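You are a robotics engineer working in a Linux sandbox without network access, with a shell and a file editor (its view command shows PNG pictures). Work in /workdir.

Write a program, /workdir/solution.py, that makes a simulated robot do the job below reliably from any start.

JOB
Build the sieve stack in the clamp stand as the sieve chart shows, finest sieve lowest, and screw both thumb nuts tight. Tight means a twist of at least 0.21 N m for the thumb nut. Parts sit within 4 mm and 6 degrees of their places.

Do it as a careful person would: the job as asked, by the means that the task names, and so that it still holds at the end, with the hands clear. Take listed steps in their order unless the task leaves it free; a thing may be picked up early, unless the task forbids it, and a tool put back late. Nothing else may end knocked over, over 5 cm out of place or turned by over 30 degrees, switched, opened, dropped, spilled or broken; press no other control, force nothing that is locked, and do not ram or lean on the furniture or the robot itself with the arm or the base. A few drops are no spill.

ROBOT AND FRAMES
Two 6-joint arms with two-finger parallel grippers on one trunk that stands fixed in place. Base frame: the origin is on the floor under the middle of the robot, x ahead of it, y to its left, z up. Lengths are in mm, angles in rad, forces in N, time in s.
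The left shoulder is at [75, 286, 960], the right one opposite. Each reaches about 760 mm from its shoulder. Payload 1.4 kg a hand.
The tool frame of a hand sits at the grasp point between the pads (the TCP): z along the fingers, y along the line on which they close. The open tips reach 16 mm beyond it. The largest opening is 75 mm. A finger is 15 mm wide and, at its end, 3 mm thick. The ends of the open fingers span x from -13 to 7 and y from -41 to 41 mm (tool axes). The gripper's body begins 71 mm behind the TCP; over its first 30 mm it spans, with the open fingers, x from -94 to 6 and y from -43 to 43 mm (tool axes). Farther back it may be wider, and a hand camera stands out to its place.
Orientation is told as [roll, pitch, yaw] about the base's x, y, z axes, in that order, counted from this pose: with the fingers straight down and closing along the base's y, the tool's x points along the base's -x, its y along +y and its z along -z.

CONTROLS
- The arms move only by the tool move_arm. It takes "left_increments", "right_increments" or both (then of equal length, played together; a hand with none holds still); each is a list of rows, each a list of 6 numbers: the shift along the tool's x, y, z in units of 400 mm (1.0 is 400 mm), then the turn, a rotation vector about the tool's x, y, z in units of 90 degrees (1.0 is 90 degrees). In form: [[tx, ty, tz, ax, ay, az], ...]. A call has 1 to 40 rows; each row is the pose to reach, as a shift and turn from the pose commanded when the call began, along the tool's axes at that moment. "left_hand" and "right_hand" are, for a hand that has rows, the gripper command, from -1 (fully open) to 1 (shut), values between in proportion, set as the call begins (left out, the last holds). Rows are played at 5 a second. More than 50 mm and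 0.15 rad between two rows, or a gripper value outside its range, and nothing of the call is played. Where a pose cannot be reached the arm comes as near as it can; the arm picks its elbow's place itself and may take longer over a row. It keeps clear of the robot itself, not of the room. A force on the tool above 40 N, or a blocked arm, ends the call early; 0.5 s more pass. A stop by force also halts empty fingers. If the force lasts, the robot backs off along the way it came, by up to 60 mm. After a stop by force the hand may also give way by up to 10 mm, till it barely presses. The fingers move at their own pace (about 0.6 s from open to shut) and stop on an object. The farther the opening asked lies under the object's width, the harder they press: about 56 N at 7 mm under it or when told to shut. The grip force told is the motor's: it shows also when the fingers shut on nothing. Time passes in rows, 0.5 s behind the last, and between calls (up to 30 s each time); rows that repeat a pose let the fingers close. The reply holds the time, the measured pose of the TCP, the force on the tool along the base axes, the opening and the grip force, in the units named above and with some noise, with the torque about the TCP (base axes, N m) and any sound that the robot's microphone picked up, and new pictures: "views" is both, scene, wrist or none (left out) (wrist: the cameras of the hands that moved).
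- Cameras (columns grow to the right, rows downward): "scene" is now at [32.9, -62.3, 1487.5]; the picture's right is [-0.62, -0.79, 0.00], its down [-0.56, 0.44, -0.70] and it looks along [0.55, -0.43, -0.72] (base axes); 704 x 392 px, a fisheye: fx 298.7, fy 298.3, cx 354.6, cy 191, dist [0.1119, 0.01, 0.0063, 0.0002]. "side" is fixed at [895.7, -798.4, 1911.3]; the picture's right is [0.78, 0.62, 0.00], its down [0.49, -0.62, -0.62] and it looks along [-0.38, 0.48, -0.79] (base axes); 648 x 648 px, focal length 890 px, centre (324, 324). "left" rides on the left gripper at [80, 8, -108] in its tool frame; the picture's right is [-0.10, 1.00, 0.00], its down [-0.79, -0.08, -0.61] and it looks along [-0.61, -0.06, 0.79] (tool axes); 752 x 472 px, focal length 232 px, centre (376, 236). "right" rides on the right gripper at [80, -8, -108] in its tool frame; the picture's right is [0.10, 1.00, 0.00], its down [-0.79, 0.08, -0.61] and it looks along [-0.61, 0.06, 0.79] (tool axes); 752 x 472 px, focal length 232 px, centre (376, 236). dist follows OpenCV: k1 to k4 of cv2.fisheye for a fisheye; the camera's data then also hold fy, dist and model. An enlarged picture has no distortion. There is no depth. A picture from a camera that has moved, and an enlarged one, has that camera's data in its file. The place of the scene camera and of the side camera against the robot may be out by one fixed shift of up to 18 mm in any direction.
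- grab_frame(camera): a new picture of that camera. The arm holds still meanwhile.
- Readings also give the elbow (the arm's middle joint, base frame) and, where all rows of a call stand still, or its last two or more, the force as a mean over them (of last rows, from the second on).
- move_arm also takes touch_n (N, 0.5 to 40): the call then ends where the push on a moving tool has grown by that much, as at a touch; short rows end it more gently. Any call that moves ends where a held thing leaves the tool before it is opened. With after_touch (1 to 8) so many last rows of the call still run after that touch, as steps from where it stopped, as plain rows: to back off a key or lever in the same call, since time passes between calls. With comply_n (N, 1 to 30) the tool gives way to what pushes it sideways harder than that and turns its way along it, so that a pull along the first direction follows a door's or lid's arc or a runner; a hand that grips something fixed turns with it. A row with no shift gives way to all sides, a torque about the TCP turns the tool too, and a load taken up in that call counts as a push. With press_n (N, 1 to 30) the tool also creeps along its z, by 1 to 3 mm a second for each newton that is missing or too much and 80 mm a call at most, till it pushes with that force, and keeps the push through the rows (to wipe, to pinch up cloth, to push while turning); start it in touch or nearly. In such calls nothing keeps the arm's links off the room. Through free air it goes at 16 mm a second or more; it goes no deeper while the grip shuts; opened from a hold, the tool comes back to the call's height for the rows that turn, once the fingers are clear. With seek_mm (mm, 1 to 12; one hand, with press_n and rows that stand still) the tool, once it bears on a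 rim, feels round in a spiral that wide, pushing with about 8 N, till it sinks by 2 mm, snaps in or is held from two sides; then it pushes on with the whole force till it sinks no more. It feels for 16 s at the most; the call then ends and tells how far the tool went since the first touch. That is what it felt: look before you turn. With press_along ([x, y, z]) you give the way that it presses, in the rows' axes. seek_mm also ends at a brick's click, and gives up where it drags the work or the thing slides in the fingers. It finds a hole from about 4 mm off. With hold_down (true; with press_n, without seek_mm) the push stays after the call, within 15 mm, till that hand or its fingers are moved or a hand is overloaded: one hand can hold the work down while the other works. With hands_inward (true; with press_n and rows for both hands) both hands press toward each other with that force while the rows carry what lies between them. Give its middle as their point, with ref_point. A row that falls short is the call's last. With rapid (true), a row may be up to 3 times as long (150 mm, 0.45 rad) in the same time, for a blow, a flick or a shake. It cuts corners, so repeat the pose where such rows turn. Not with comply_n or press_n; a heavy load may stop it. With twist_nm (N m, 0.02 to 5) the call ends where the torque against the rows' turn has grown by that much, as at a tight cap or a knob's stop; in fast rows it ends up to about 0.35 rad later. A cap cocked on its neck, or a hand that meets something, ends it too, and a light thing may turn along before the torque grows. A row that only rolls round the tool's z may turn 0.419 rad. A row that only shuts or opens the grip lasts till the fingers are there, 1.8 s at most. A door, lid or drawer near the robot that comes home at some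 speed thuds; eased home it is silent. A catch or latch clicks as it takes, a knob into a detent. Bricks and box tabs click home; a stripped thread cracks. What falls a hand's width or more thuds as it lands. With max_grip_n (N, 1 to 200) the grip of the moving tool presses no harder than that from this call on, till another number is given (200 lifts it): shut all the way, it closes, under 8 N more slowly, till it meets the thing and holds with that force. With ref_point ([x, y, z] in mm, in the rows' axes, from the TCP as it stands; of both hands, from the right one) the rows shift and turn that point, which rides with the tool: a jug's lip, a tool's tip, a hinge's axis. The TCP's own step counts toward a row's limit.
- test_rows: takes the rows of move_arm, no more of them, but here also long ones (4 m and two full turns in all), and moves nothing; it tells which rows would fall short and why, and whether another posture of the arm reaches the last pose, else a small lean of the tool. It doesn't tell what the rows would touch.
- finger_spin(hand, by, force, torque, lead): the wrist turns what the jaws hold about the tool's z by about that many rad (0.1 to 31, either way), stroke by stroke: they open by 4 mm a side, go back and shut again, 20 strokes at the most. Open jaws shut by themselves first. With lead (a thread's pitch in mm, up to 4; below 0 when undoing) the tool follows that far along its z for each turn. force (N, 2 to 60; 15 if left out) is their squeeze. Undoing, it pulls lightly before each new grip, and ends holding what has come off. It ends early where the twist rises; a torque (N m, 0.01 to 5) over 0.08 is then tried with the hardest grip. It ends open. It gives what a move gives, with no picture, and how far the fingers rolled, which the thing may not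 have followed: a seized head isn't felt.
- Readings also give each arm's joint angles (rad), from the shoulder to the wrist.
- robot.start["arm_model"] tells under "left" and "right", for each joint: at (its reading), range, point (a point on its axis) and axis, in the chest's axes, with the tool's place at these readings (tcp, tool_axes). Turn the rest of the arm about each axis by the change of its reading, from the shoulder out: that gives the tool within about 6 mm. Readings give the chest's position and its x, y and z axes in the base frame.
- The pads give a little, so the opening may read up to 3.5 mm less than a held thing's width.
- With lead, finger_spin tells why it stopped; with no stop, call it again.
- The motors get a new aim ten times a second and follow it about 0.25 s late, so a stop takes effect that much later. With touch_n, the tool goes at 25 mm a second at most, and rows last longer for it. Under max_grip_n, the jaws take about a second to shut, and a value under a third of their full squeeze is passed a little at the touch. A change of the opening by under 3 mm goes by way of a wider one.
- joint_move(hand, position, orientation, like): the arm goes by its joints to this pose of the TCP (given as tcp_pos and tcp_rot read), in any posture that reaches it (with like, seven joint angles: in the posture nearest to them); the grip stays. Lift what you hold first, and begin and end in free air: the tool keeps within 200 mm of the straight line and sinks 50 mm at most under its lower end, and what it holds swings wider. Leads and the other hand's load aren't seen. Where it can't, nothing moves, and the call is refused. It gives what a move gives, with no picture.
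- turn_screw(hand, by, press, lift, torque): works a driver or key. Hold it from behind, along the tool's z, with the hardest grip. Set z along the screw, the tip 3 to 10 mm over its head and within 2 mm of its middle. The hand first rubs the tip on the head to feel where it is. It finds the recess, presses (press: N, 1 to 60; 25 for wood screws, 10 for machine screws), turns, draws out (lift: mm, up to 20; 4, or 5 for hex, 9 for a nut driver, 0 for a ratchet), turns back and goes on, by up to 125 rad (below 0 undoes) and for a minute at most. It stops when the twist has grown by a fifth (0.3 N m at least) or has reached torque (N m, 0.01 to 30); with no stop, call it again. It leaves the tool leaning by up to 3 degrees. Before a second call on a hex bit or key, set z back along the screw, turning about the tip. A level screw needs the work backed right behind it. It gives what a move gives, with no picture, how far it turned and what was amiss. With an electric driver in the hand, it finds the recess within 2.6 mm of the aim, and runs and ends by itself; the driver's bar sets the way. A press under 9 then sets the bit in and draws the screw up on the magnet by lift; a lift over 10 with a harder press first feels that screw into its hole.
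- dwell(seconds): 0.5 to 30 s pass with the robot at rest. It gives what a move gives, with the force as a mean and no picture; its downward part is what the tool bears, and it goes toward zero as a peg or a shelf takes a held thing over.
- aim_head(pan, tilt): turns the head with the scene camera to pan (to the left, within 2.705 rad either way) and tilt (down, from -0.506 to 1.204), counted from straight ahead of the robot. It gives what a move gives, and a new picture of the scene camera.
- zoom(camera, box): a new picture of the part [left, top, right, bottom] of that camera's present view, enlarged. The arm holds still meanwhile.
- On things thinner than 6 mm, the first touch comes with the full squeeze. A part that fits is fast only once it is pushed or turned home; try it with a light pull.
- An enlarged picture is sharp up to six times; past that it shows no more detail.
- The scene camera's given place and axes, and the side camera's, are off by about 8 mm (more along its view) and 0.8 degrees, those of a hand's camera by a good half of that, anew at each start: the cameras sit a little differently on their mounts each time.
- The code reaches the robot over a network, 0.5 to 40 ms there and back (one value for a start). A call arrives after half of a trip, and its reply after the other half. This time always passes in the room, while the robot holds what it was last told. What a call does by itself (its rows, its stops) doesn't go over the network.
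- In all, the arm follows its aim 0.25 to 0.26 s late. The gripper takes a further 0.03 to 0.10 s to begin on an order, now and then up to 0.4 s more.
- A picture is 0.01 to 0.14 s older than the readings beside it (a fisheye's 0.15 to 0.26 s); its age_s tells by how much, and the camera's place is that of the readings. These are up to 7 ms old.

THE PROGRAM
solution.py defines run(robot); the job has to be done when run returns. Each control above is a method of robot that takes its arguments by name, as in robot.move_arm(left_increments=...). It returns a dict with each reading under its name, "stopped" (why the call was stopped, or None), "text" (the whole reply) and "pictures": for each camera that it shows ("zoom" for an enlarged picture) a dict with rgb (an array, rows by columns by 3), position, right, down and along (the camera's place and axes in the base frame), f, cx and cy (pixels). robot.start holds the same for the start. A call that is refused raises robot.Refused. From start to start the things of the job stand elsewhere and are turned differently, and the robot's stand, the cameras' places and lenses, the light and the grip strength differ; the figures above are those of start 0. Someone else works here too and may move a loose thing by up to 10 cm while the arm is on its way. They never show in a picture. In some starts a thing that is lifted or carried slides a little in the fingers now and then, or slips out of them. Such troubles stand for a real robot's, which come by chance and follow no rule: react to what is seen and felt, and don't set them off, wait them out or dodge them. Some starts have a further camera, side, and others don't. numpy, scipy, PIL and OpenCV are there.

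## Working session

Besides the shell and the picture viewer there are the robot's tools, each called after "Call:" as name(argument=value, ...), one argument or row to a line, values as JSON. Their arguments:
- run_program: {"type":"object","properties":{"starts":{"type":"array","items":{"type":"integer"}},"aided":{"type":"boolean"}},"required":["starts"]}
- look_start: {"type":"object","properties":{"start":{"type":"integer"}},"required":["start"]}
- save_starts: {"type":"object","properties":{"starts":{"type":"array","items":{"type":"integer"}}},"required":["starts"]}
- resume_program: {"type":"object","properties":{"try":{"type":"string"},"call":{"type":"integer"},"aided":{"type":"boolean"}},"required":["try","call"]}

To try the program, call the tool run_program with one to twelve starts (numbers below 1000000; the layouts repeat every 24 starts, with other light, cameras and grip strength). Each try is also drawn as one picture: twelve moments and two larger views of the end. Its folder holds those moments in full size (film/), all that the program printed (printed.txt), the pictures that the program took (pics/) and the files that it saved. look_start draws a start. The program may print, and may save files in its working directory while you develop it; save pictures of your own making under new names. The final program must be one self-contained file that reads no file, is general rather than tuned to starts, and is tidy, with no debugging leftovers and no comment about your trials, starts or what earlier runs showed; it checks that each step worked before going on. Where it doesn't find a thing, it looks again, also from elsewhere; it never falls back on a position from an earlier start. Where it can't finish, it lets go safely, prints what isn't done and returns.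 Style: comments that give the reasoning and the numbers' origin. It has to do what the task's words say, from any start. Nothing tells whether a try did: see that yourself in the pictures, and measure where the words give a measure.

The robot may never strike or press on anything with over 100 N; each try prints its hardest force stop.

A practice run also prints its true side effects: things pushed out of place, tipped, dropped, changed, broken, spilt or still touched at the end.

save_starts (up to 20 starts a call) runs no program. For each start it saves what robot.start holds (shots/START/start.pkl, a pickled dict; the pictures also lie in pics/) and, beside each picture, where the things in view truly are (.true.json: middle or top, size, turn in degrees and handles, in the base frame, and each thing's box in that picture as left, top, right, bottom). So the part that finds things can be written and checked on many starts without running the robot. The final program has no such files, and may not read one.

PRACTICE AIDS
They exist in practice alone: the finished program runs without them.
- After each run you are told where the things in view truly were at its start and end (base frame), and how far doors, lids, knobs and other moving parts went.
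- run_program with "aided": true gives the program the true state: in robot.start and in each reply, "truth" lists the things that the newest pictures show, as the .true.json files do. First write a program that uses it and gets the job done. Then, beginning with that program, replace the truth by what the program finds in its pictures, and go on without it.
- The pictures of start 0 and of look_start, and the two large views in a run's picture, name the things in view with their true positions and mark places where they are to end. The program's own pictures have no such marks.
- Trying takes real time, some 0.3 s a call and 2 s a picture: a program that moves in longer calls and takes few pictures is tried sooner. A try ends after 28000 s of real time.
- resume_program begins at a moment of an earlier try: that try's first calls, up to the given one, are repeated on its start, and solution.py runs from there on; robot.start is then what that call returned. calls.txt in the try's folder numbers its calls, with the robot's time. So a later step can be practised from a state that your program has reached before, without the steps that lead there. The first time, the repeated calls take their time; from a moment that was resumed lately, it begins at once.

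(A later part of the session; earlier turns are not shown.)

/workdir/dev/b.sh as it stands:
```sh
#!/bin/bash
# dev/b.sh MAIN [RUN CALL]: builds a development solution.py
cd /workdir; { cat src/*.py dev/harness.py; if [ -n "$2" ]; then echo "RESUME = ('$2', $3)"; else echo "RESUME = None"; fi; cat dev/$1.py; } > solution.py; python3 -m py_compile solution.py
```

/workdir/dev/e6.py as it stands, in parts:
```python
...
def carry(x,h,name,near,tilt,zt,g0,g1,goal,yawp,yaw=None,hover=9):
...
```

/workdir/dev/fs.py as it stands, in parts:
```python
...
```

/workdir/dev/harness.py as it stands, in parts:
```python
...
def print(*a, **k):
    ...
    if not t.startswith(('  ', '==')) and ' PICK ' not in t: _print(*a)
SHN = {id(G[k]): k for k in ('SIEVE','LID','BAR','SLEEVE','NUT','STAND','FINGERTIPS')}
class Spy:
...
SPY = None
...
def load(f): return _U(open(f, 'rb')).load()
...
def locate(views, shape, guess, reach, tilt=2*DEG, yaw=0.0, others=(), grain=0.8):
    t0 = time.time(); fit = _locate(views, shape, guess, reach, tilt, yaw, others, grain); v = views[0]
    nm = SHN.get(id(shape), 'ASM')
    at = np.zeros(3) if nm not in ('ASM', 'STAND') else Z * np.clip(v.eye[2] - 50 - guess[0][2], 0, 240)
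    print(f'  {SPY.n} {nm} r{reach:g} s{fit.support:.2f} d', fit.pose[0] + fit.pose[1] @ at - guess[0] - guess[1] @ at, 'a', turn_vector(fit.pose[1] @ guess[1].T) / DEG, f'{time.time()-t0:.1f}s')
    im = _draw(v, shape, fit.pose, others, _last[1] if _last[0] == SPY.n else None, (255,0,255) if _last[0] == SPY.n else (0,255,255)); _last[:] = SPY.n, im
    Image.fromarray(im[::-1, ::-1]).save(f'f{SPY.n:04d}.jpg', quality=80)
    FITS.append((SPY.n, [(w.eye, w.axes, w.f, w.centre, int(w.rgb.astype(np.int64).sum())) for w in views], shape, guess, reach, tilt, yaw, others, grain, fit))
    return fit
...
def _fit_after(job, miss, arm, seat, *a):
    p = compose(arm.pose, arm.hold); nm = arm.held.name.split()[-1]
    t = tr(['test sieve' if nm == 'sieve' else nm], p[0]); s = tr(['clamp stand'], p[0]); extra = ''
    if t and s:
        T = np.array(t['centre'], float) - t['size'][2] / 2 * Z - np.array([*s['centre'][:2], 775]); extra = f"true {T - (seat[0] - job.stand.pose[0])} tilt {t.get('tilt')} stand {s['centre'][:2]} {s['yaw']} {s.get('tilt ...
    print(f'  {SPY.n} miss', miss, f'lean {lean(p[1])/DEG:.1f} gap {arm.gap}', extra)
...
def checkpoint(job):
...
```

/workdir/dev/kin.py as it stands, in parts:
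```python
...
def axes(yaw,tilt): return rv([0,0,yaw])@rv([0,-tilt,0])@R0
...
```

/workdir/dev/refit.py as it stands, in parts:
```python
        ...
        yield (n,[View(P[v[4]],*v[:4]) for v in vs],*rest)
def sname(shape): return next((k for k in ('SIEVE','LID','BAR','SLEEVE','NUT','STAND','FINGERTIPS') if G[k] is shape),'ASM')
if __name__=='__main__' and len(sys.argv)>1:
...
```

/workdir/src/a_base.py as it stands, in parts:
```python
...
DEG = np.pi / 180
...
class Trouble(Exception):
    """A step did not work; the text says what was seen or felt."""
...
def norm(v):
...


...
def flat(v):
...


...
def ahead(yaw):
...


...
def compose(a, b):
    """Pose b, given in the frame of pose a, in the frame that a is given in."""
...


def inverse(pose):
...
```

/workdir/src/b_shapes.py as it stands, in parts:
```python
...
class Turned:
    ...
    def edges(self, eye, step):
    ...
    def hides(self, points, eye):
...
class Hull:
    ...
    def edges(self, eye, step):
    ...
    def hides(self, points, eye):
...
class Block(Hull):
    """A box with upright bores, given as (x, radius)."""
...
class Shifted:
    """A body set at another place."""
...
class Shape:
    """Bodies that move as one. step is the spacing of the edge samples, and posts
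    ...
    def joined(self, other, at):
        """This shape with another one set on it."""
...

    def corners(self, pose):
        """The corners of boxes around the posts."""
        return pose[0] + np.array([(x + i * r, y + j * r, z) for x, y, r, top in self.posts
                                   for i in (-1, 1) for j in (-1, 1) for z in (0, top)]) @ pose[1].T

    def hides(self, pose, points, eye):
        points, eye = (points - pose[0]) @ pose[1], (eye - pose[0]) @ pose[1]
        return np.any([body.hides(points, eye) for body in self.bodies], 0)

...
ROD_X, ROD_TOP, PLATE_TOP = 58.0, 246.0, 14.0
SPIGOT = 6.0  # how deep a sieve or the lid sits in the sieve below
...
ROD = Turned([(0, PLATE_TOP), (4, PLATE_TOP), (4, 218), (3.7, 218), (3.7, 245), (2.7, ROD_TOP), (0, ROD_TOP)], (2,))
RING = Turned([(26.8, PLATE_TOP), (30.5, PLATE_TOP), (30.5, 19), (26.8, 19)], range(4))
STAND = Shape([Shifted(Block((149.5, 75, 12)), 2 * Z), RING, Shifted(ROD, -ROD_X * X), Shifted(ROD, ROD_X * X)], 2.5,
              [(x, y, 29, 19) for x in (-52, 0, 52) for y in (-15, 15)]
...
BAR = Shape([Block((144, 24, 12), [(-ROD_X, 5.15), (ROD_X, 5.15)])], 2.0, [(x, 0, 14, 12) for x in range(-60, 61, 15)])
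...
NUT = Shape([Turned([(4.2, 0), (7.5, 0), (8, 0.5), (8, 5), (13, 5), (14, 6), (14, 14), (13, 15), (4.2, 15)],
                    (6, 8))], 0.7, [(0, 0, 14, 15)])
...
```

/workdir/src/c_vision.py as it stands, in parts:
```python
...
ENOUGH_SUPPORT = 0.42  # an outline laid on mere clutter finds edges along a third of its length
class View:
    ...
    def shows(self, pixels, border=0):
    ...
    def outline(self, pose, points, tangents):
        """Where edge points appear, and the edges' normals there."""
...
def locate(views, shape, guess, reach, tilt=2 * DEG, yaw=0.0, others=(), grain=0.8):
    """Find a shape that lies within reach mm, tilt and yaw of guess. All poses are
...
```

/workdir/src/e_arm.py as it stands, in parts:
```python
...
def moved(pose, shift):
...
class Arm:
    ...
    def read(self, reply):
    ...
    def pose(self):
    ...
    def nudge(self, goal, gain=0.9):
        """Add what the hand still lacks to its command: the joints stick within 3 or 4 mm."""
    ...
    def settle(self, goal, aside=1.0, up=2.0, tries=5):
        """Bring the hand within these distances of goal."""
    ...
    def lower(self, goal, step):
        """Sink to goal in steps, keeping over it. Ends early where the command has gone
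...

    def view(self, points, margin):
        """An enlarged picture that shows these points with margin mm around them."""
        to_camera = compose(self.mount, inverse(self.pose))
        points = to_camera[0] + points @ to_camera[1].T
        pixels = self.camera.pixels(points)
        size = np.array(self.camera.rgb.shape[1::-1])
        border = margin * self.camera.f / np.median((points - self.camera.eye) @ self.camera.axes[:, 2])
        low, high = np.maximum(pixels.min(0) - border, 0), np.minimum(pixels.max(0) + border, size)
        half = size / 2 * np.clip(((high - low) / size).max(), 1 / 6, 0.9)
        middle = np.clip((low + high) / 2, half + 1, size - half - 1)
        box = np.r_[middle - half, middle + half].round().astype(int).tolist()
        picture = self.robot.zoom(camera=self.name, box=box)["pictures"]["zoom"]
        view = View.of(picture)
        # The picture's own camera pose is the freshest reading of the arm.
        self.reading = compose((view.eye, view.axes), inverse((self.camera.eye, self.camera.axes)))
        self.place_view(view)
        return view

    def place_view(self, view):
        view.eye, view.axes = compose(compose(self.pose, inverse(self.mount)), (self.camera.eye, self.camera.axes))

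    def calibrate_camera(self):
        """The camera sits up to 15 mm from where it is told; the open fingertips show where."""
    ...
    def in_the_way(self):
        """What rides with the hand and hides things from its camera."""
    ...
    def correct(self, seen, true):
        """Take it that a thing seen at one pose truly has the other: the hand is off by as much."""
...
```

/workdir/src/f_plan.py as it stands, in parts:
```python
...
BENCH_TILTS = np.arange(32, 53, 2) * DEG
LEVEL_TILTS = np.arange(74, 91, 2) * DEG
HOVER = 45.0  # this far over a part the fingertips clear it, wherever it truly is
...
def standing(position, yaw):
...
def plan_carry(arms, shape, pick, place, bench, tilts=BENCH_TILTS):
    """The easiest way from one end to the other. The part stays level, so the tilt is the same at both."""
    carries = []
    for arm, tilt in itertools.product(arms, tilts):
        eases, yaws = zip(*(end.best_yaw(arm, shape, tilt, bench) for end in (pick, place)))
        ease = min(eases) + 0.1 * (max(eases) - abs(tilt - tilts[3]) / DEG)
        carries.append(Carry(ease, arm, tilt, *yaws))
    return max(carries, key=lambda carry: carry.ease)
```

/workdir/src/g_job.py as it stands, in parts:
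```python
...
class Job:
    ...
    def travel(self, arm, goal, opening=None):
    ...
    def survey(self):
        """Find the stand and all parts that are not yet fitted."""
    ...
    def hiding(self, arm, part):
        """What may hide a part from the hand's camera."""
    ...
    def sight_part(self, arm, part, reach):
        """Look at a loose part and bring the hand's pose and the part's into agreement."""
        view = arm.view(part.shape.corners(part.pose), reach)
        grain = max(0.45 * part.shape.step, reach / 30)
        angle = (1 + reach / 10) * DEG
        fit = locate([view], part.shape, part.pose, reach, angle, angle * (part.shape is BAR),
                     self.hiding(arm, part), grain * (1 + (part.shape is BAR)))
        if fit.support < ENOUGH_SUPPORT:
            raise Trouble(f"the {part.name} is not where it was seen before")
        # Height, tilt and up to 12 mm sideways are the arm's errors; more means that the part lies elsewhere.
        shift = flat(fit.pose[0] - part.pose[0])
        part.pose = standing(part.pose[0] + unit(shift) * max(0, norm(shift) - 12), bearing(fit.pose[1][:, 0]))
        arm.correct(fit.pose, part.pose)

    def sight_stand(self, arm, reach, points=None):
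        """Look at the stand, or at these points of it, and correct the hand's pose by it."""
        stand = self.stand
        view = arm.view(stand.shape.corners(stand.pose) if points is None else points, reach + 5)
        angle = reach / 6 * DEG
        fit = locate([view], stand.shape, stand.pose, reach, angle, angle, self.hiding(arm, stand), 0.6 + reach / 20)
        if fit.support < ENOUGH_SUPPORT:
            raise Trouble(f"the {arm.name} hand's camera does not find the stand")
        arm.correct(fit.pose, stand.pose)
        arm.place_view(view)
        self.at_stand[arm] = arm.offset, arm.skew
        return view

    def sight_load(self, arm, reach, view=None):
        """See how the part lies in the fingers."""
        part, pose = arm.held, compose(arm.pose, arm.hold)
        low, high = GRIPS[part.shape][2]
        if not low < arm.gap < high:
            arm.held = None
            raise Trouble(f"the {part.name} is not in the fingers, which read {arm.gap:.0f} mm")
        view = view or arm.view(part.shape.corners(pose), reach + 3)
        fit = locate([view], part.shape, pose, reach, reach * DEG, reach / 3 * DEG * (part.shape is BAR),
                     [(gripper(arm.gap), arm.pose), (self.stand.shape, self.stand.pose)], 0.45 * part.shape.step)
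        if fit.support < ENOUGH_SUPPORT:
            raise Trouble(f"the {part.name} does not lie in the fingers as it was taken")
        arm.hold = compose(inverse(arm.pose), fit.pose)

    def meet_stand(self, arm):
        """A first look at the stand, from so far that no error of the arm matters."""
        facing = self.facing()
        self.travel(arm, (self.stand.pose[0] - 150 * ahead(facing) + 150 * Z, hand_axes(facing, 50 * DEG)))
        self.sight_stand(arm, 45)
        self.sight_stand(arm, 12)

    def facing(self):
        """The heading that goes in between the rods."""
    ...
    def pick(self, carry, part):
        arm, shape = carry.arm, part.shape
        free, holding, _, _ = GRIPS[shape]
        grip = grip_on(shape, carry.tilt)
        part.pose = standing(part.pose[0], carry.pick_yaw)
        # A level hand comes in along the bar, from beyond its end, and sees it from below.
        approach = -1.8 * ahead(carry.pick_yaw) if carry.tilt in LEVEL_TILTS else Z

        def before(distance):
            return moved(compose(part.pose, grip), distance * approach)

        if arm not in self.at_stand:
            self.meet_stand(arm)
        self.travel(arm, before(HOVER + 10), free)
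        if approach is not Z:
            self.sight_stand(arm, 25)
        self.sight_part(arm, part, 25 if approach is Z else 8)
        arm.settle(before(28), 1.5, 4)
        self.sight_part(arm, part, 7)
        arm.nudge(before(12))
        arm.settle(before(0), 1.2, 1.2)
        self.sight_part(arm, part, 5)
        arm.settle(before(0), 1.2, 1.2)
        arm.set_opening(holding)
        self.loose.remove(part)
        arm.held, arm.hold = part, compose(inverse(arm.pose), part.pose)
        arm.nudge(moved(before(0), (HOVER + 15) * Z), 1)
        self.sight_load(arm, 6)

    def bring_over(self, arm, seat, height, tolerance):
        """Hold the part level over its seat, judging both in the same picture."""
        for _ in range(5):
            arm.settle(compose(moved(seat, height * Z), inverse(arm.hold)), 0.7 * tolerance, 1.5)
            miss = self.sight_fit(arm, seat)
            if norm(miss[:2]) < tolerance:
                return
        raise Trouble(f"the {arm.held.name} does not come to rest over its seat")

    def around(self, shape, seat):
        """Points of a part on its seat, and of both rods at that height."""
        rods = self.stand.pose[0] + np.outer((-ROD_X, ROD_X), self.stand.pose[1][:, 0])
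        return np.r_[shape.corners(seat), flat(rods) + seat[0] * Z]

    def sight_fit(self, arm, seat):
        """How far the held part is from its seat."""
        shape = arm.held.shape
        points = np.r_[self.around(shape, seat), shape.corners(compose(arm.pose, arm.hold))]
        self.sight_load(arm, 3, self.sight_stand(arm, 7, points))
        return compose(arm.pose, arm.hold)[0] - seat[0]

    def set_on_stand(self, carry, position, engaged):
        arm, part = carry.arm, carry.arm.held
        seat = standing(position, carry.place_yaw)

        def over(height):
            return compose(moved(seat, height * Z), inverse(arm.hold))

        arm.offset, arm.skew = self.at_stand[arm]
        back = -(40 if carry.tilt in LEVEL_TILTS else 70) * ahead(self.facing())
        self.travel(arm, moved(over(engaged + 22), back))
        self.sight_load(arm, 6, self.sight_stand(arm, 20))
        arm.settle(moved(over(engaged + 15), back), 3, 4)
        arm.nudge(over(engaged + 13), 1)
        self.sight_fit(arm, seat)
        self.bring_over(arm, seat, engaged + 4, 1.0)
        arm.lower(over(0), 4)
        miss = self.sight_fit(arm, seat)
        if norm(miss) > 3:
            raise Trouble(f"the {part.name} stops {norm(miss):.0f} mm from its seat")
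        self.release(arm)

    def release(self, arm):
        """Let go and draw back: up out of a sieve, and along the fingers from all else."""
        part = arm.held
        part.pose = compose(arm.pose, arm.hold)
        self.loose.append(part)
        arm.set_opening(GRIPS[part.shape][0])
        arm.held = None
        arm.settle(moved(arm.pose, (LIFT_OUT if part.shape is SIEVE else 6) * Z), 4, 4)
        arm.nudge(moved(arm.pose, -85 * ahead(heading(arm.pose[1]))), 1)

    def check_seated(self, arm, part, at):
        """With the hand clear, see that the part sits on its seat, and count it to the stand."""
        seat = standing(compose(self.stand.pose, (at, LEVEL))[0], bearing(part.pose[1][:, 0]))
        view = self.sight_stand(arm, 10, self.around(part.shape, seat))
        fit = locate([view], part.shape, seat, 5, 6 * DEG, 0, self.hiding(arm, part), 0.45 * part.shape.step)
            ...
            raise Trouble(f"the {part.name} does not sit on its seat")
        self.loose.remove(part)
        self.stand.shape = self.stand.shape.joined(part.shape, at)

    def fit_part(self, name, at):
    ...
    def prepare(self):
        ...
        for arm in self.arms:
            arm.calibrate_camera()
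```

View /tmp/s.png

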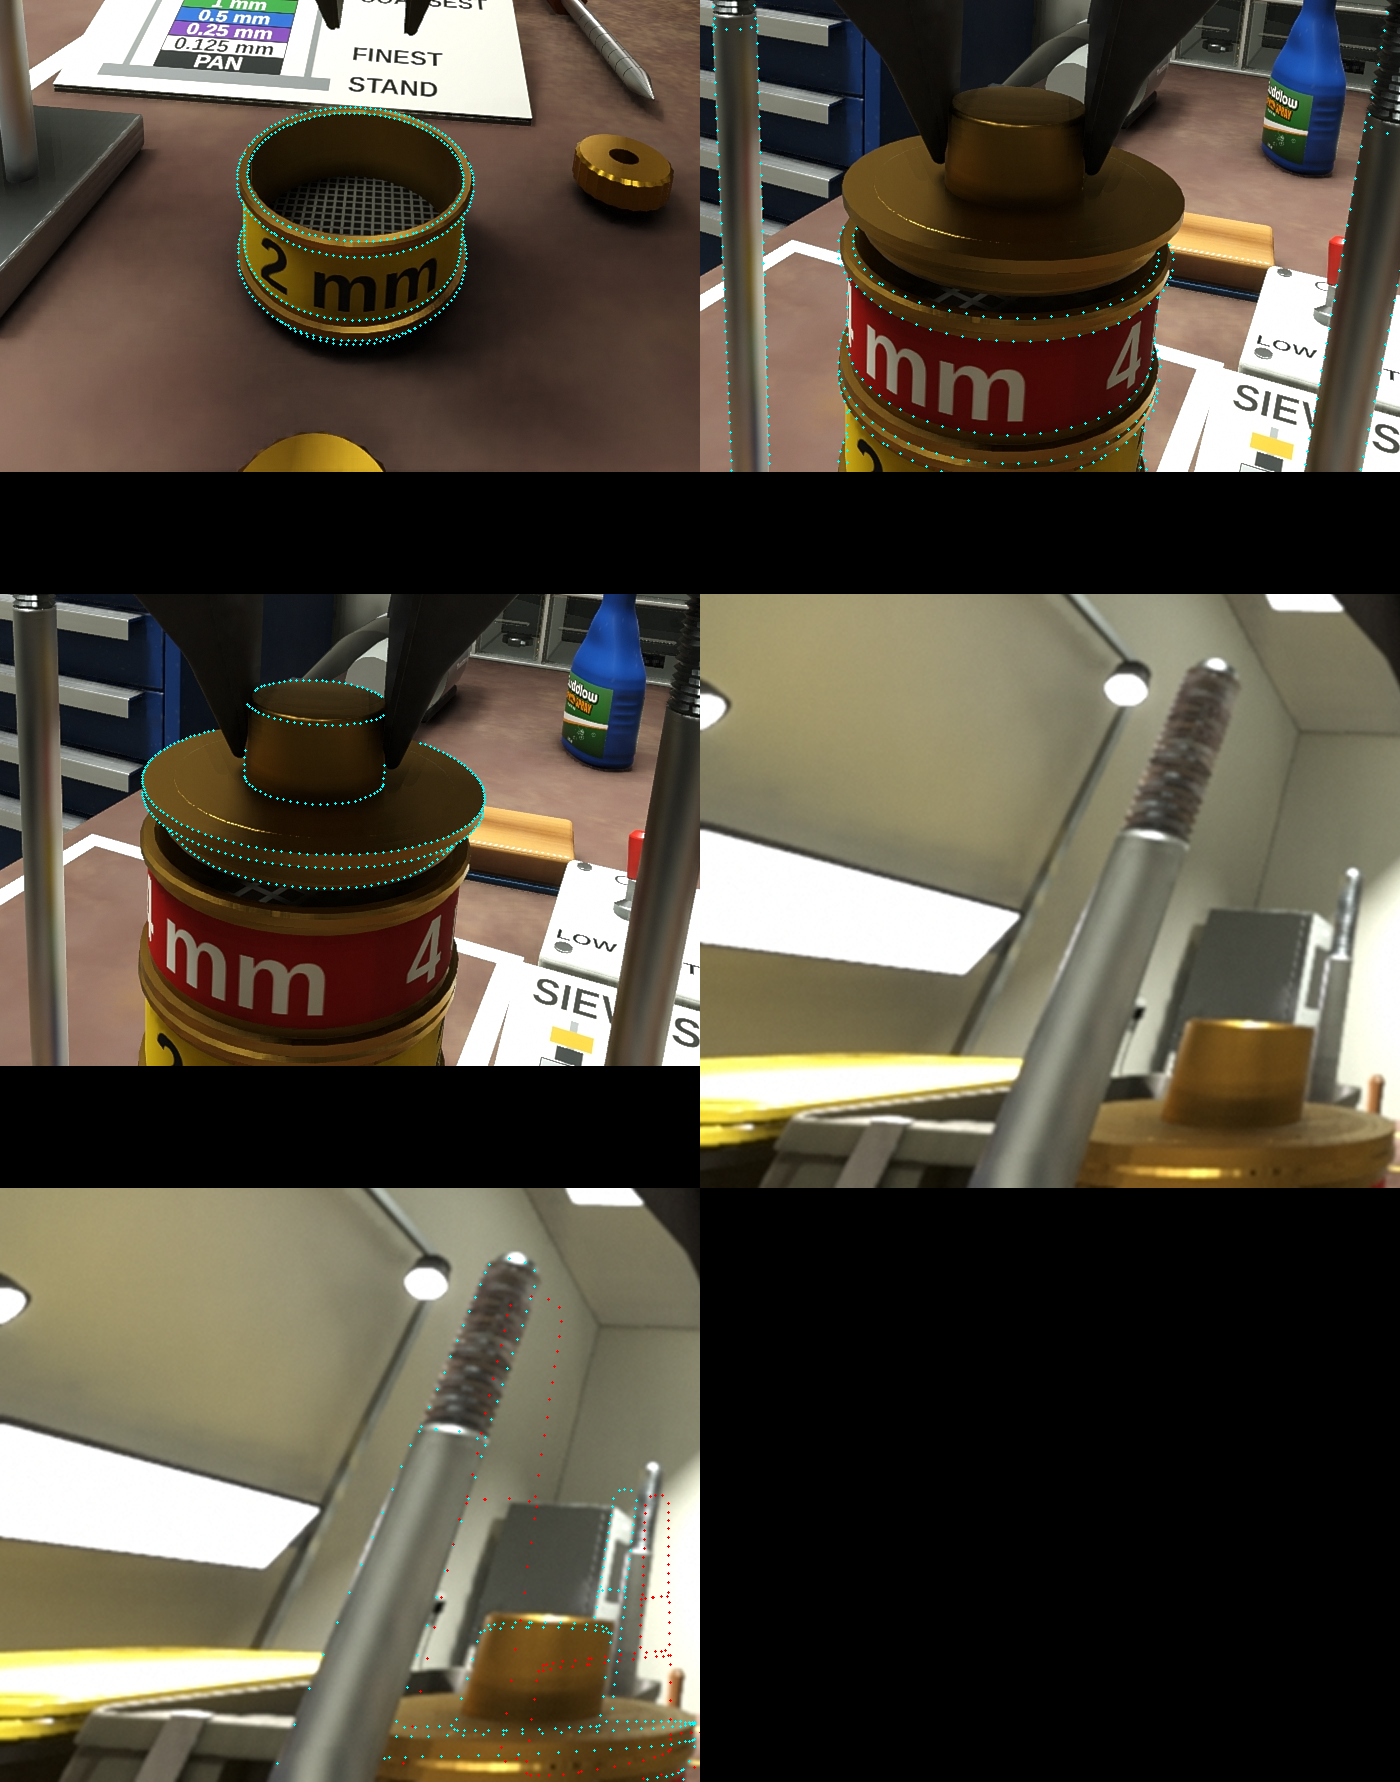

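```bash
cd /workdir && python3 - <<'EOF'
p='src/b_shapes.py'; s=open(p).read()
a=s.index("    def corners(self"); b=s.index("    def hides(self, pose")
s=s[:a]+s[b:]
open(p,'w').write(s)

p='src/e_arm.py'; s=open(p).read()
a=s.index("    def view(self"); b=s.index("        picture = self.robot.zoom")
s=s[:a]+'''    def outline(self, shape, pose):
        """Points on the edges that a shape would show to the camera."""
        return pose[0] + shape.edges(pose, self.camera_pose()[0])[0] @ pose[1].T

    def view(self, points, margin):
        """An enlarged picture that shows these points, as far as the camera can, with margin mm around them."""
        to_camera = compose(self.mount, inverse(self.pose))
        points = to_camera[0] + points @ to_camera[1].T
        points = points[self.camera.shows(self.camera.pixels(points))]
        if not len(points):
            raise Trouble(f"the {self.name} hand's camera looks past its work")
        pixels = self.camera.pixels(points)
        size = np.array(self.camera.rgb.shape[1::-1])
        border = margin * self.camera.f / ((points - self.camera.eye) @ self.camera.axes[:, 2:])
        low, high = np.maximum((pixels - border).min(0), 0), np.minimum((pixels + border).max(0), size)
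        half = size / 2 * np.clip(((high - low) / size).max(), 1 / 6, 0.98)
        middle = np.clip((low + high) / 2, half + 1, size - half - 1)
        box = np.r_[middle - half, middle + half].round().astype(int).tolist()
'''+s[b:]
s=s.replace('''        self.place_view(view)
        return view

    def place_view(self, view):
        view.eye, view.axes = compose(compose(self.pose, inverse(self.mount)), (self.camera.eye, self.camera.axes))
''','''        view.eye, view.axes = self.camera_pose()
        return view

    def camera_pose(self):
        return compose(compose(self.pose, inverse(self.mount)), (self.camera.eye, self.camera.axes))
''')
open(p,'w').write(s)

p='src/g_job.py'; s=open(p).read()
s=s.replace("arm.view(part.shape.corners(part.pose), reach)","arm.view(arm.outline(part.shape, part.pose), reach + 3)")
s=s.replace("arm.view(part.shape.corners(pose), reach + 3)","arm.view(arm.outline(part.shape, pose), reach + 3)")
a=s.index("    def sight_stand"); b=s.index("        if fit.support < ENOUGH_SUPPORT:\n            raise Trouble(f\"the {arm.name} hand's camera does not find the stand")
s=s[:a]+'''    def sight_stand(self, arm, reach, seat=None):
        """Look at the stand, all of it or the level of one seat, and at the hand's load.
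        Corrects the hand's pose by the stand and returns the picture."""
        stand = self.stand
        points = arm.outline(stand.shape, stand.pose)
        if seat:
            points = points[np.abs(points[:, 2] - seat[0][2] + 10) < 55]
        if arm.held:
            points = np.r_[points, arm.outline(arm.held.shape, compose(arm.pose, arm.hold))]
        view = arm.view(points, reach)
        angle = min(1 + reach / 7, 6) * DEG
        fit = locate([view], stand.shape, stand.pose, reach, angle, angle, self.hiding(arm, stand), 0.5 + reach / 20)
'''+s[b:]
s=s.replace("        arm.place_view(view)\n","        view.eye, view.axes = arm.camera_pose()\n")
a=s.index("    def around(self"); b=s.index("    def release")
s=s[:a]+'''    def sight_fit(self, arm, seat):
        """How far the held part is from its seat."""
        self.sight_load(arm, 3, self.sight_stand(arm, 7, seat))
        return compose(arm.pose, arm.hold)[0] - seat[0]

    def set_on_stand(self, carry, position, engaged):
        arm, part = carry.arm, carry.arm.held
        seat = standing(position, carry.place_yaw)

        def over(height, back=0):
            return compose(moved(seat, height * Z - back * ahead(self.facing())), inverse(arm.hold))

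        # A level hand's camera looks upward, and sees enough of the stand to find it
        # only from below the seat. It then keeps it in sight in short stages.
        level = carry.tilt in LEVEL_TILTS
        arm.offset, arm.skew = self.at_stand[arm]
        self.travel(arm, over(-25, 80) if level else over(engaged + 22, 70))
        self.sight_load(arm, 6, self.sight_stand(arm, 30 if level else 20))
        for height, back in ((-10, 70), (engaged - 15, 60), (engaged + 8, 35)) if level else ():
            arm.settle(over(height, back), 4, 4)
            self.sight_stand(arm, 10)
        arm.settle(over(engaged + 13, 35 if level else 65), 6, 4)
        arm.nudge(over(engaged + 12), 1)
        self.sight_fit(arm, seat)
        self.bring_over(arm, seat, engaged + 4, 1.0)
        arm.lower(over(0), 4)
        miss = self.sight_fit(arm, seat)
        if norm(miss) > 3.5:
            raise Trouble(f"the {part.name} stops {norm(miss):.0f} mm from its seat")
        self.release(arm)

'''+s[b:]
s=s.replace("self.sight_stand(arm, 10, self.around(part.shape, seat))","self.sight_stand(arm, 12)")
s=s.replace("self.stand.shape.joined(part.shape, at)","self.stand.shape.joined(part.shape, at + flat((fit.pose[0] - seat[0]) @ self.stand.pose[1]))")
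s=s.replace('''        if arm not in self.at_stand:
            self.meet_stand(arm)
''','')
s=s.replace('''            arm.calibrate_camera()
''','''            arm.calibrate_camera()
            self.meet_stand(arm)
''')
open(p,'w').write(s)
p='src/f_plan.py'; s=open(p).read()
s=s.replace("ease = min(eases) + 0.1 * (max(eases) - abs(tilt - tilts[3]) / DEG)","ease = min(eases) + 0.1 * max(eases) - 0.2 * abs(tilt - tilts[3]) / DEG").replace("np.arange(74, 91, 2)","np.arange(72, 91, 2)")
open(p,'w').write(s)
EOF
cat > dev/m1.py <<'EOF'
def main(job):
    if job is None:
        job = Job(SPY); job.prepare()
    for arm in job.arms:
        if arm not in job.at_stand: job.meet_stand(arm)
    while job.to_fit:
        name, at = job.to_fit[0]
        try: job.fit_part(name, at)
        except Trouble as e:
            print('TROUBLE', e)
            if 'not where' not in str(e): raise
            job.working.nudge(moved(job.working.pose, 40 * Z)); job.survey(); job.fit_part(name, at)
        job.to_fit.pop(0); checkpoint(job)
EOF
sed -n '299,302p' runs/017_start0/calls.txt | cut -c1-150; dev/b.sh m1 017_start0 300
```

```text
299 388.6 s move_arm
300 388.6 s zoom
301 392.8 s move_arm
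302 392.8 s zoom
```

Call:
resume_program(
  try="017_start0",
  call=300,
  aided=true,
)

```text
start 0: the program ran to its end; ended at 525 s after 88 calls; force stops 0; side effects: sieve bar is still touched; picture: runs/018_start0/film.png
truly, at the start (base frame, mm): sieve pan middle [571.0, 13.0, 790.0], turned -97.0 degrees; test sieve middle [424.0, 1.0, 790.0], turned -14.0 degrees; test sieve middle [468.0, -374.0, 790.0], turned -65.0 degrees; test sieve middle [527.0, 103.0, 790.0], turned -38.0 degrees; test sieve middle [457.0, -93.0, 790.0], turned -123.0 degrees; test sieve middle [560.0, -290.0, 790.0], turned -87.0 degrees; test sieve middle [417.0, 94.0, 790.0], turned -76.0 degrees; sieve lid middle [449.0, -494.0, 786.0], turned 25.0 degrees; clamp bar middle [396.0, -223.0, 781.0], turned -85.0 degrees; spacer sleeve middle [403.0, -387.0, 783.0], turned -10.0 degrees; spacer sleeve middle [494.0, -4.0, 783.0], turned -66.0 degrees; thumb nut middle [491.0, -290.0, 782.0], turned -104.0 degrees; thumb nut middle [598.0, -370.0, 782.0], turned -17.0 degrees; clamp stand middle [565.0, -140.0, 898.0], turned -90.0 degrees
truly, at the end (base frame, mm): sieve pan middle [566.0, -140.0, 804.0], turned -122.0 degrees; test sieve middle [566.0, -140.0, 828.0], turned -44.0 degrees; test sieve middle [566.0, -140.0, 852.0], turned -44.0 degrees; test sieve middle [567.0, -140.0, 876.0], turned -72.0 degrees; test sieve middle [567.0, -140.0, 900.0], turned -151.0 degrees; test sieve middle [568.0, -140.0, 924.0], turned -77.0 degrees; test sieve middle [567.0, -140.0, 948.0], turned -102.0 degrees; sieve lid middle [568.0, -140.0, 968.0], turned 71.0 degrees; clamp bar middle [568.0, -141.0, 1030.0], turned 94.0 degrees; spacer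 sleeve middle [403.0, -387.0, 783.0], turned -10.0 degrees; spacer sleeve middle [494.0, -4.0, 783.0], turned -66.0 degrees; thumb nut middle [491.0, -290.0, 782.0], turned -104.0 degrees; thumb nut middle [598.0, -370.0, 782.0], turned -17.0 degrees; clamp stand middle [565.0, -140.0, 898.0], turned -90.0 degrees; sieve chart middle [695.0, -256.0, 803.0], turned -89.0 degrees; low spot switch middle [830.0, -199.0, 840.0], turned to 18.0 degrees (shut -18.0, open 18.0)
truly, parts that move: low spot switch turns from -18 (shut) to 18 (open) degrees: 18 at the start, 18 to 18 on the way, 18 at the end; high spot switch turns from -18 (shut) to 18 (open) degrees: 18 at the start, 18 to 18 on the way, 18 at the end; light bar switch turns from -18 (shut) to 18 (open) degrees: 18 at the start, 18 to 18 on the way, 18 at the end
TROUBLE the bar does not come to rest over its seat
Traceback (most recent call last):
  File "solution.py", line 1259, in run
    main(load(f'/workdir/runs/{RESUME[0]}/state{RESUME[1]:04d}.pkl') if RESUME else None)
    ~~~~^^^^^^^^^^^^^^^^^^^^^^^^^^^^^^^^^^^^^^^^^^^^^^^^^^^^^^^^^^^^^^^^^^^^^^^^^^^^^^^^^
  File "solution.py", line 1270, in main
    try: job.fit_part(name, at)
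         ~~~~~~~~~~~~^^^^^^^^^^
  File "solution.py", line 1147, in fit_part
    self.set_on_stand(carry, position, ENGAGED[shape])
    ~~~~~~~~~~~~~~~~~^^^^^^^^^^^^^^^^^^^^^^^^^^^^^^^^^
  File "solution.py", line 1106, in set_on_stand
    self.bring_over(arm, seat, engaged + 4, 1.0)
    ~~~~~~~~~~~~~~~^^^^^^^^^^^^^^^^^^^^^^^^^^^^^
  File "solution.py", line 1080, in bring_over
    raise Trouble(f"the {arm.held.name} does not come to rest over its seat")
<run_path>.Trouble: the bar does not come to rest over its seat

calls 388 t 525.3
```

```bash
cd /workdir; awk '/PICK bar.*left/,0' runs/018_start0/log.txt | cut -c1-130 | head -34; python3 dev/fs.py 018 3 0.62 355-388
```

```text
339 t=459 PICK bar [ 563.5 -149.1  982.7] left tilt 90 yaw -31/-91 ease 8
  342 ASM r25 s0.50 d [ 4.7  9.5 16. ] a [-0.2 -2.9  2.3] 1.5s
  343 BAR r8 s0.74 d [ 1.9 -0.   1. ] a [-0.1 -0.1 -1.6] 0.0s
  348 BAR r7 s0.72 d [0.5 3.7 0.6] a [-0.2 -0.3  0.4] 0.0s
  352 BAR r5 s0.66 d [-0.5  0.5  0.2] a [0.3 0.2 0.1] 0.0s
  355 BAR r6 s0.64 d [-0.5 -0.5 -0.3] a [ 0.3 -0.4  0.2] 0.5s
  held gap 23.2 hold [10.  -0.1 21.1] offset [-5.9  5.  19.2] skew [-1.2  3.8  1.8]
  357 ASM r30 s0.55 d [10.8  9.9  0.1] a [ 1.  -5.1  4.1] 0.8s
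  357 BAR r6 s0.61 d [ 0.1  0.3 -0.4] a [ 0.  -0.2  0.1] 0.5s
  361 ASM r10 s0.53 d [-1.5 -1.9  2.8] a [0.  0.  0.3] 0.6s
  364 ASM r10 s0.51 d [1.2 0.9 0.7] a [-0.3 -0.1 -0.4] 1.1s
  366 ASM r10 s0.51 d [-0.9  4.4 -1.8] a [ 0.3 -0.  -1.9] 1.6s
  370 ASM r7 s0.53 d [-0.   2.4 -1. ] a [ 0.9  0.  -0.1] 0.5s
  370 BAR r3 s0.63 d [ 0.1  0.3 -0.1] a [-0.2 -0.2 -0.1] 0.1s
  370 miss [-0.3  0.  56.6] lean 1.2 gap 23.2 true [-0. -0. 56.] tilt 1 stand [565.0, -140.0] -90.0 0
  372 ASM r7 s0.53 d [ 2.8  0.1 -0.7] a [ 0.1 -0.2  2.4] 0.9s
  372 BAR r3 s0.70 d [-0.1  0.2 -0.3] a [-0.1 -0.2 -0.2] 0.1s
  372 miss [-3.3  1.  47. ] lean 0.7 gap 23.2 true [-1. -0. 47.] tilt 1 stand [565.0, -140.0] -90.0 0
  377 ASM r7 s0.54 d [ 1.  -1.6  3.3] a [-0.4 -0.   0.7] 0.8s
  377 BAR r3 s0.72 d [-0.1 -0.   0.1] a [-0.  -0.1 -0.2] 0.1s
  377 miss [-2.5  1.4 43. ] lean 0.8 gap 23.2 true [-0.  1. 43.] tilt 2 stand [565.0, -140.0] -90.0 0
  382 ASM r7 s0.52 d [-3.1 -1.4 -0.1] a [ 0.6  0.  -0.4] 0.8s
  382 BAR r3 s0.64 d [-0.   0.   0.1] a [-0.1  0.1 -0. ] 0.1s
  382 miss [ 1.5  2.5 45.8] lean 0.4 gap 23.2 true [ 4.  1. 45.] tilt 1 stand [565.0, -140.0] -90.0 0
  384 ASM r7 s0.52 d [ 1.5  1.4 -0.2] a [0.6 0.1 1. ] 0.7s
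  384 BAR r3 s0.69 d [ 0.1  0.1 -0.2] a [ 0. -0. -0.] 0.1s
  384 miss [-2.1 -0.1 46.6] lean 1.0 gap 23.2 true [ 2. -1. 46.] tilt 1 stand [565.0, -140.0] -90.0 0
  388 ASM r7 s0.53 d [-1.2 -1.8 -0.3] a [-1.2 -0.  -1. ] 0.8s
  388 BAR r3 s0.70 d [-0. -0.  0.] a [ 0.  -0.1  0. ] 0.1s
  388 miss [ 0.9 -0.7 45.3] lean 1.0 gap 23.2 true [ 3. -1. 45.] tilt 2 stand [565.0, -140.0] -90.0 0
TROUBLE the bar does not come to rest over its seat
Traceback (most recent call last):
  File "solution.py", line 1259, in run
    main(load(f'/workdir/runs/{RESUME[0]}/state{RESUME[1]:04d}.pkl') if RESUME else None)
```

View /tmp/s.png

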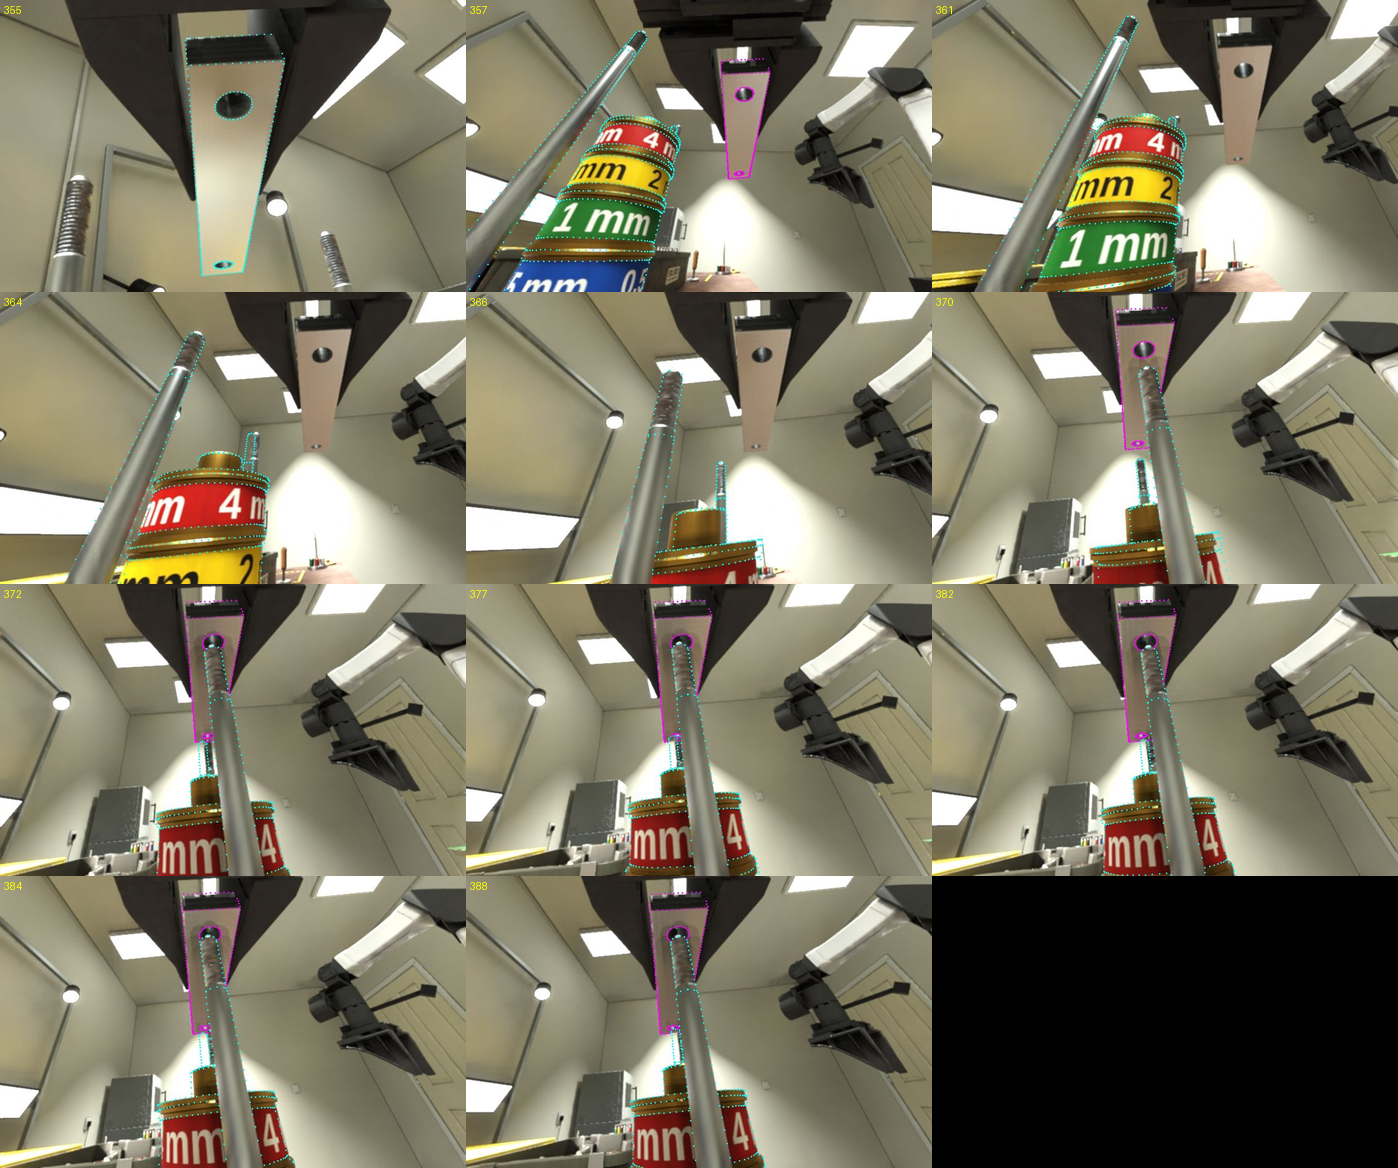

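```bash
cd /workdir && python3 - <<'EOF'
p='src/b_shapes.py'; s=open(p).read()
s=s.replace('''STAND = Shape([Shifted(Block((149.5, 75, 12)), 2 * Z), RING, Shifted(ROD, -ROD_X * X), Shifted(ROD, ROD_X * X)], 2.5,''','''RODS = Shape([Shifted(ROD, -ROD_X * X), Shifted(ROD, ROD_X * X)], 1.0)
STAND = Shape(RODS.bodies + [Shifted(Block((149.5, 75, 12)), 2 * Z), RING], 2.5,''')
open(p,'w').write(s)
p='src/g_job.py'; s=open(p).read()
a=s.index("    def sight_fit(self"); b=s.index("    def set_on_stand")
s=s[:a]+'''    def sight_fit(self, arm, seat, engaged):
        """How far the held part is from its seat: the bar at its worse hole, all else at its axis."""
        holes = np.outer((-ROD_X, ROD_X) if arm.held.shape is BAR else 0, X)
        views = [self.sight_stand(arm, 7, seat)]
        if engaged > SPIGOT:
            views.append(self.sight_rod(arm, views[0], seat[0] + seat[1] @ holes[-1] + engaged * Z))
        self.sight_load(arm, 3, views)
        position, axes = compose(arm.pose, arm.hold)
        return max(position - seat[0] + holes @ (axes - seat[1]).T, key=lambda miss: norm(miss[:2]))

    def sight_rod(self, arm, wide, tip):
        """The stack has some play against the rods, so they alone, and a close look
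        at this tip, have the last word. Returns that picture."""
        close = arm.view(tip + np.outer((-14, 18), Z), 6)
        stack = Shape(self.stand.shape.bodies[len(RODS.bodies):], 1.0)
        fit = locate([wide, close], RODS, self.stand.pose, 3, 0.6 * DEG, 2 * DEG,
                     arm.in_the_way() + [(stack, self.stand.pose)], 0.6)
        if fit.support > ENOUGH_SUPPORT:
            arm.correct(fit.pose, self.stand.pose)
            wide.eye, wide.axes = close.eye, close.axes = arm.camera_pose()
        return close

'''+s[b:]
s=s.replace("self.sight_fit(arm, seat)","self.sight_fit(arm, seat, engaged)")
a=s.index("    def bring_over(self"); b=s.index("    def sight_fit")
s=s[:a]+'''    def bring_over(self, arm, seat, engaged):
        """Hold the part level and 4 mm clear over its seat. The joints' play moves
        it by a mm or so at each step, so the demand eases from look to look."""
        for tolerance in np.linspace(0.8, 1.8, 6) * (1 if arm.held.shape is NUT else 1.4):
            arm.settle(compose(moved(seat, (engaged + 4) * Z), inverse(arm.hold)), 0.7, 1.5)
            if norm(self.sight_fit(arm, seat, engaged)[:2]) < tolerance:
                return
        raise Trouble(f"the {arm.held.name} does not come to rest over its seat")

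'''+s[b:]
s=s.replace("self.bring_over(arm, seat, engaged + 4, 1.0)","self.bring_over(arm, seat, engaged)")
s=s.replace("def sight_load(self, arm, reach, view=None):","def sight_load(self, arm, reach, views=None):").replace("view = view or arm.view(arm.outline(part.shape, pose), reach + 3)\n        fit = locate([view],","views = views or [arm.view(arm.outline(part.shape, pose), reach + 3)]\n        fit = locate(views,")
s=s.replace("self.sight_load(arm, 6, self.sight_stand(arm, 30 if level else 20))","self.sight_load(arm, 6, [self.sight_stand(arm, 30 if level else 20)])")
open(p,'w').write(s)
p='dev/harness.py'; s=open(p).read()
s=s.replace("'STAND','FINGERTIPS')}","'STAND','FINGERTIPS','RODS')}").replace("nm not in ('ASM', 'STAND')","nm not in ('ASM', 'STAND', 'RODS')").replace("tilt {t.get('tilt')} stand","tilt {t.get('tilt')} yaw {t['yaw']} stand")
s=s.replace("v = views[0]\n","v = views[-1]\n")
open(p,'w').write(s)
EOF
sed -i "s/'STAND','FINGERTIPS')/'STAND','FINGERTIPS','RODS')/" dev/refit.py; dev/b.sh m1 017_start0 300
```

```text
(no output)
```

Call:
resume_program(
  try="017_start0",
  call=300,
  aided=true,
)

```text
start 0: the program ran to its end; ended at 544 s after 108 calls; force stops 0; side effects: sieve bar is still touched; picture: runs/019_start0/film.png
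truly, at the start (base frame, mm): sieve pan middle [571.0, 13.0, 790.0], turned -97.0 degrees; test sieve middle [424.0, 1.0, 790.0], turned -14.0 degrees; test sieve middle [468.0, -374.0, 790.0], turned -65.0 degrees; test sieve middle [527.0, 103.0, 790.0], turned -38.0 degrees; test sieve middle [457.0, -93.0, 790.0], turned -123.0 degrees; test sieve middle [560.0, -290.0, 790.0], turned -87.0 degrees; test sieve middle [417.0, 94.0, 790.0], turned -76.0 degrees; sieve lid middle [449.0, -494.0, 786.0], turned 25.0 degrees; clamp bar middle [396.0, -223.0, 781.0], turned -85.0 degrees; spacer sleeve middle [403.0, -387.0, 783.0], turned -10.0 degrees; spacer sleeve middle [494.0, -4.0, 783.0], turned -66.0 degrees; thumb nut middle [491.0, -290.0, 782.0], turned -104.0 degrees; thumb nut middle [598.0, -370.0, 782.0], turned -17.0 degrees; clamp stand middle [565.0, -140.0, 898.0], turned -90.0 degrees
truly, at the end (base frame, mm): sieve pan middle [566.0, -140.0, 804.0], turned -122.0 degrees; test sieve middle [566.0, -140.0, 828.0], turned -44.0 degrees; test sieve middle [566.0, -140.0, 852.0], turned -45.0 degrees; test sieve middle [567.0, -140.0, 876.0], turned -72.0 degrees; test sieve middle [567.0, -140.0, 900.0], turned -151.0 degrees; test sieve middle [568.0, -140.0, 924.0], turned -78.0 degrees; test sieve middle [567.0, -140.0, 948.0], turned -103.0 degrees; sieve lid middle [568.0, -140.0, 968.0], turned 71.0 degrees; clamp bar middle [565.0, -140.0, 985.0], turned 90.0 degrees; spacer sleeve middle [403.0, -387.0, 783.0], turned -10.0 degrees; spacer sleeve middle [494.0, -4.0, 783.0], turned -66.0 degrees; thumb nut middle [491.0, -290.0, 782.0], turned -104.0 degrees; thumb nut middle [598.0, -370.0, 782.0], turned -17.0 degrees; clamp stand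 middle [565.0, -140.0, 898.0], turned -90.0 degrees; sieve chart middle [695.0, -256.0, 803.0], turned -89.0 degrees; low spot switch middle [830.0, -199.0, 840.0], turned to 18.0 degrees (shut -18.0, open 18.0)
truly, parts that move: low spot switch turns from -18 (shut) to 18 (open) degrees: 18 at the start, 18 to 18 on the way, 18 at the end; light bar switch turns from -18 (shut) to 18 (open) degrees: 18 at the start, 18 to 18 on the way, 18 at the end
TROUBLE the bar stops 4 mm from its seat
Traceback (most recent call last):
  File "solution.py", line 1277, in run
    main(load(f'/workdir/runs/{RESUME[0]}/state{RESUME[1]:04d}.pkl') if RESUME else None)
    ~~~~^^^^^^^^^^^^^^^^^^^^^^^^^^^^^^^^^^^^^^^^^^^^^^^^^^^^^^^^^^^^^^^^^^^^^^^^^^^^^^^^^
  File "solution.py", line 1288, in main
    try: job.fit_part(name, at)
         ~~~~~~~~~~~~^^^^^^^^^^
  File "solution.py", line 1165, in fit_part
    self.set_on_stand(carry, position, ENGAGED[shape])
    ~~~~~~~~~~~~~~~~~^^^^^^^^^^^^^^^^^^^^^^^^^^^^^^^^^
  File "solution.py", line 1128, in set_on_stand
    raise Trouble(f"the {part.name} stops {norm(miss):.0f} mm from its seat")
<run_path>.Trouble: the bar stops 4 mm from its seat

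calls 408 t 543.6
```

```bash
cd /workdir; awk '/ 366 ASM/,0' runs/019_start0/log.txt | cut -c1-140 | head -34; python3 dev/fs.py 019 3 0.62 370-408
```

```text
(no output)
```

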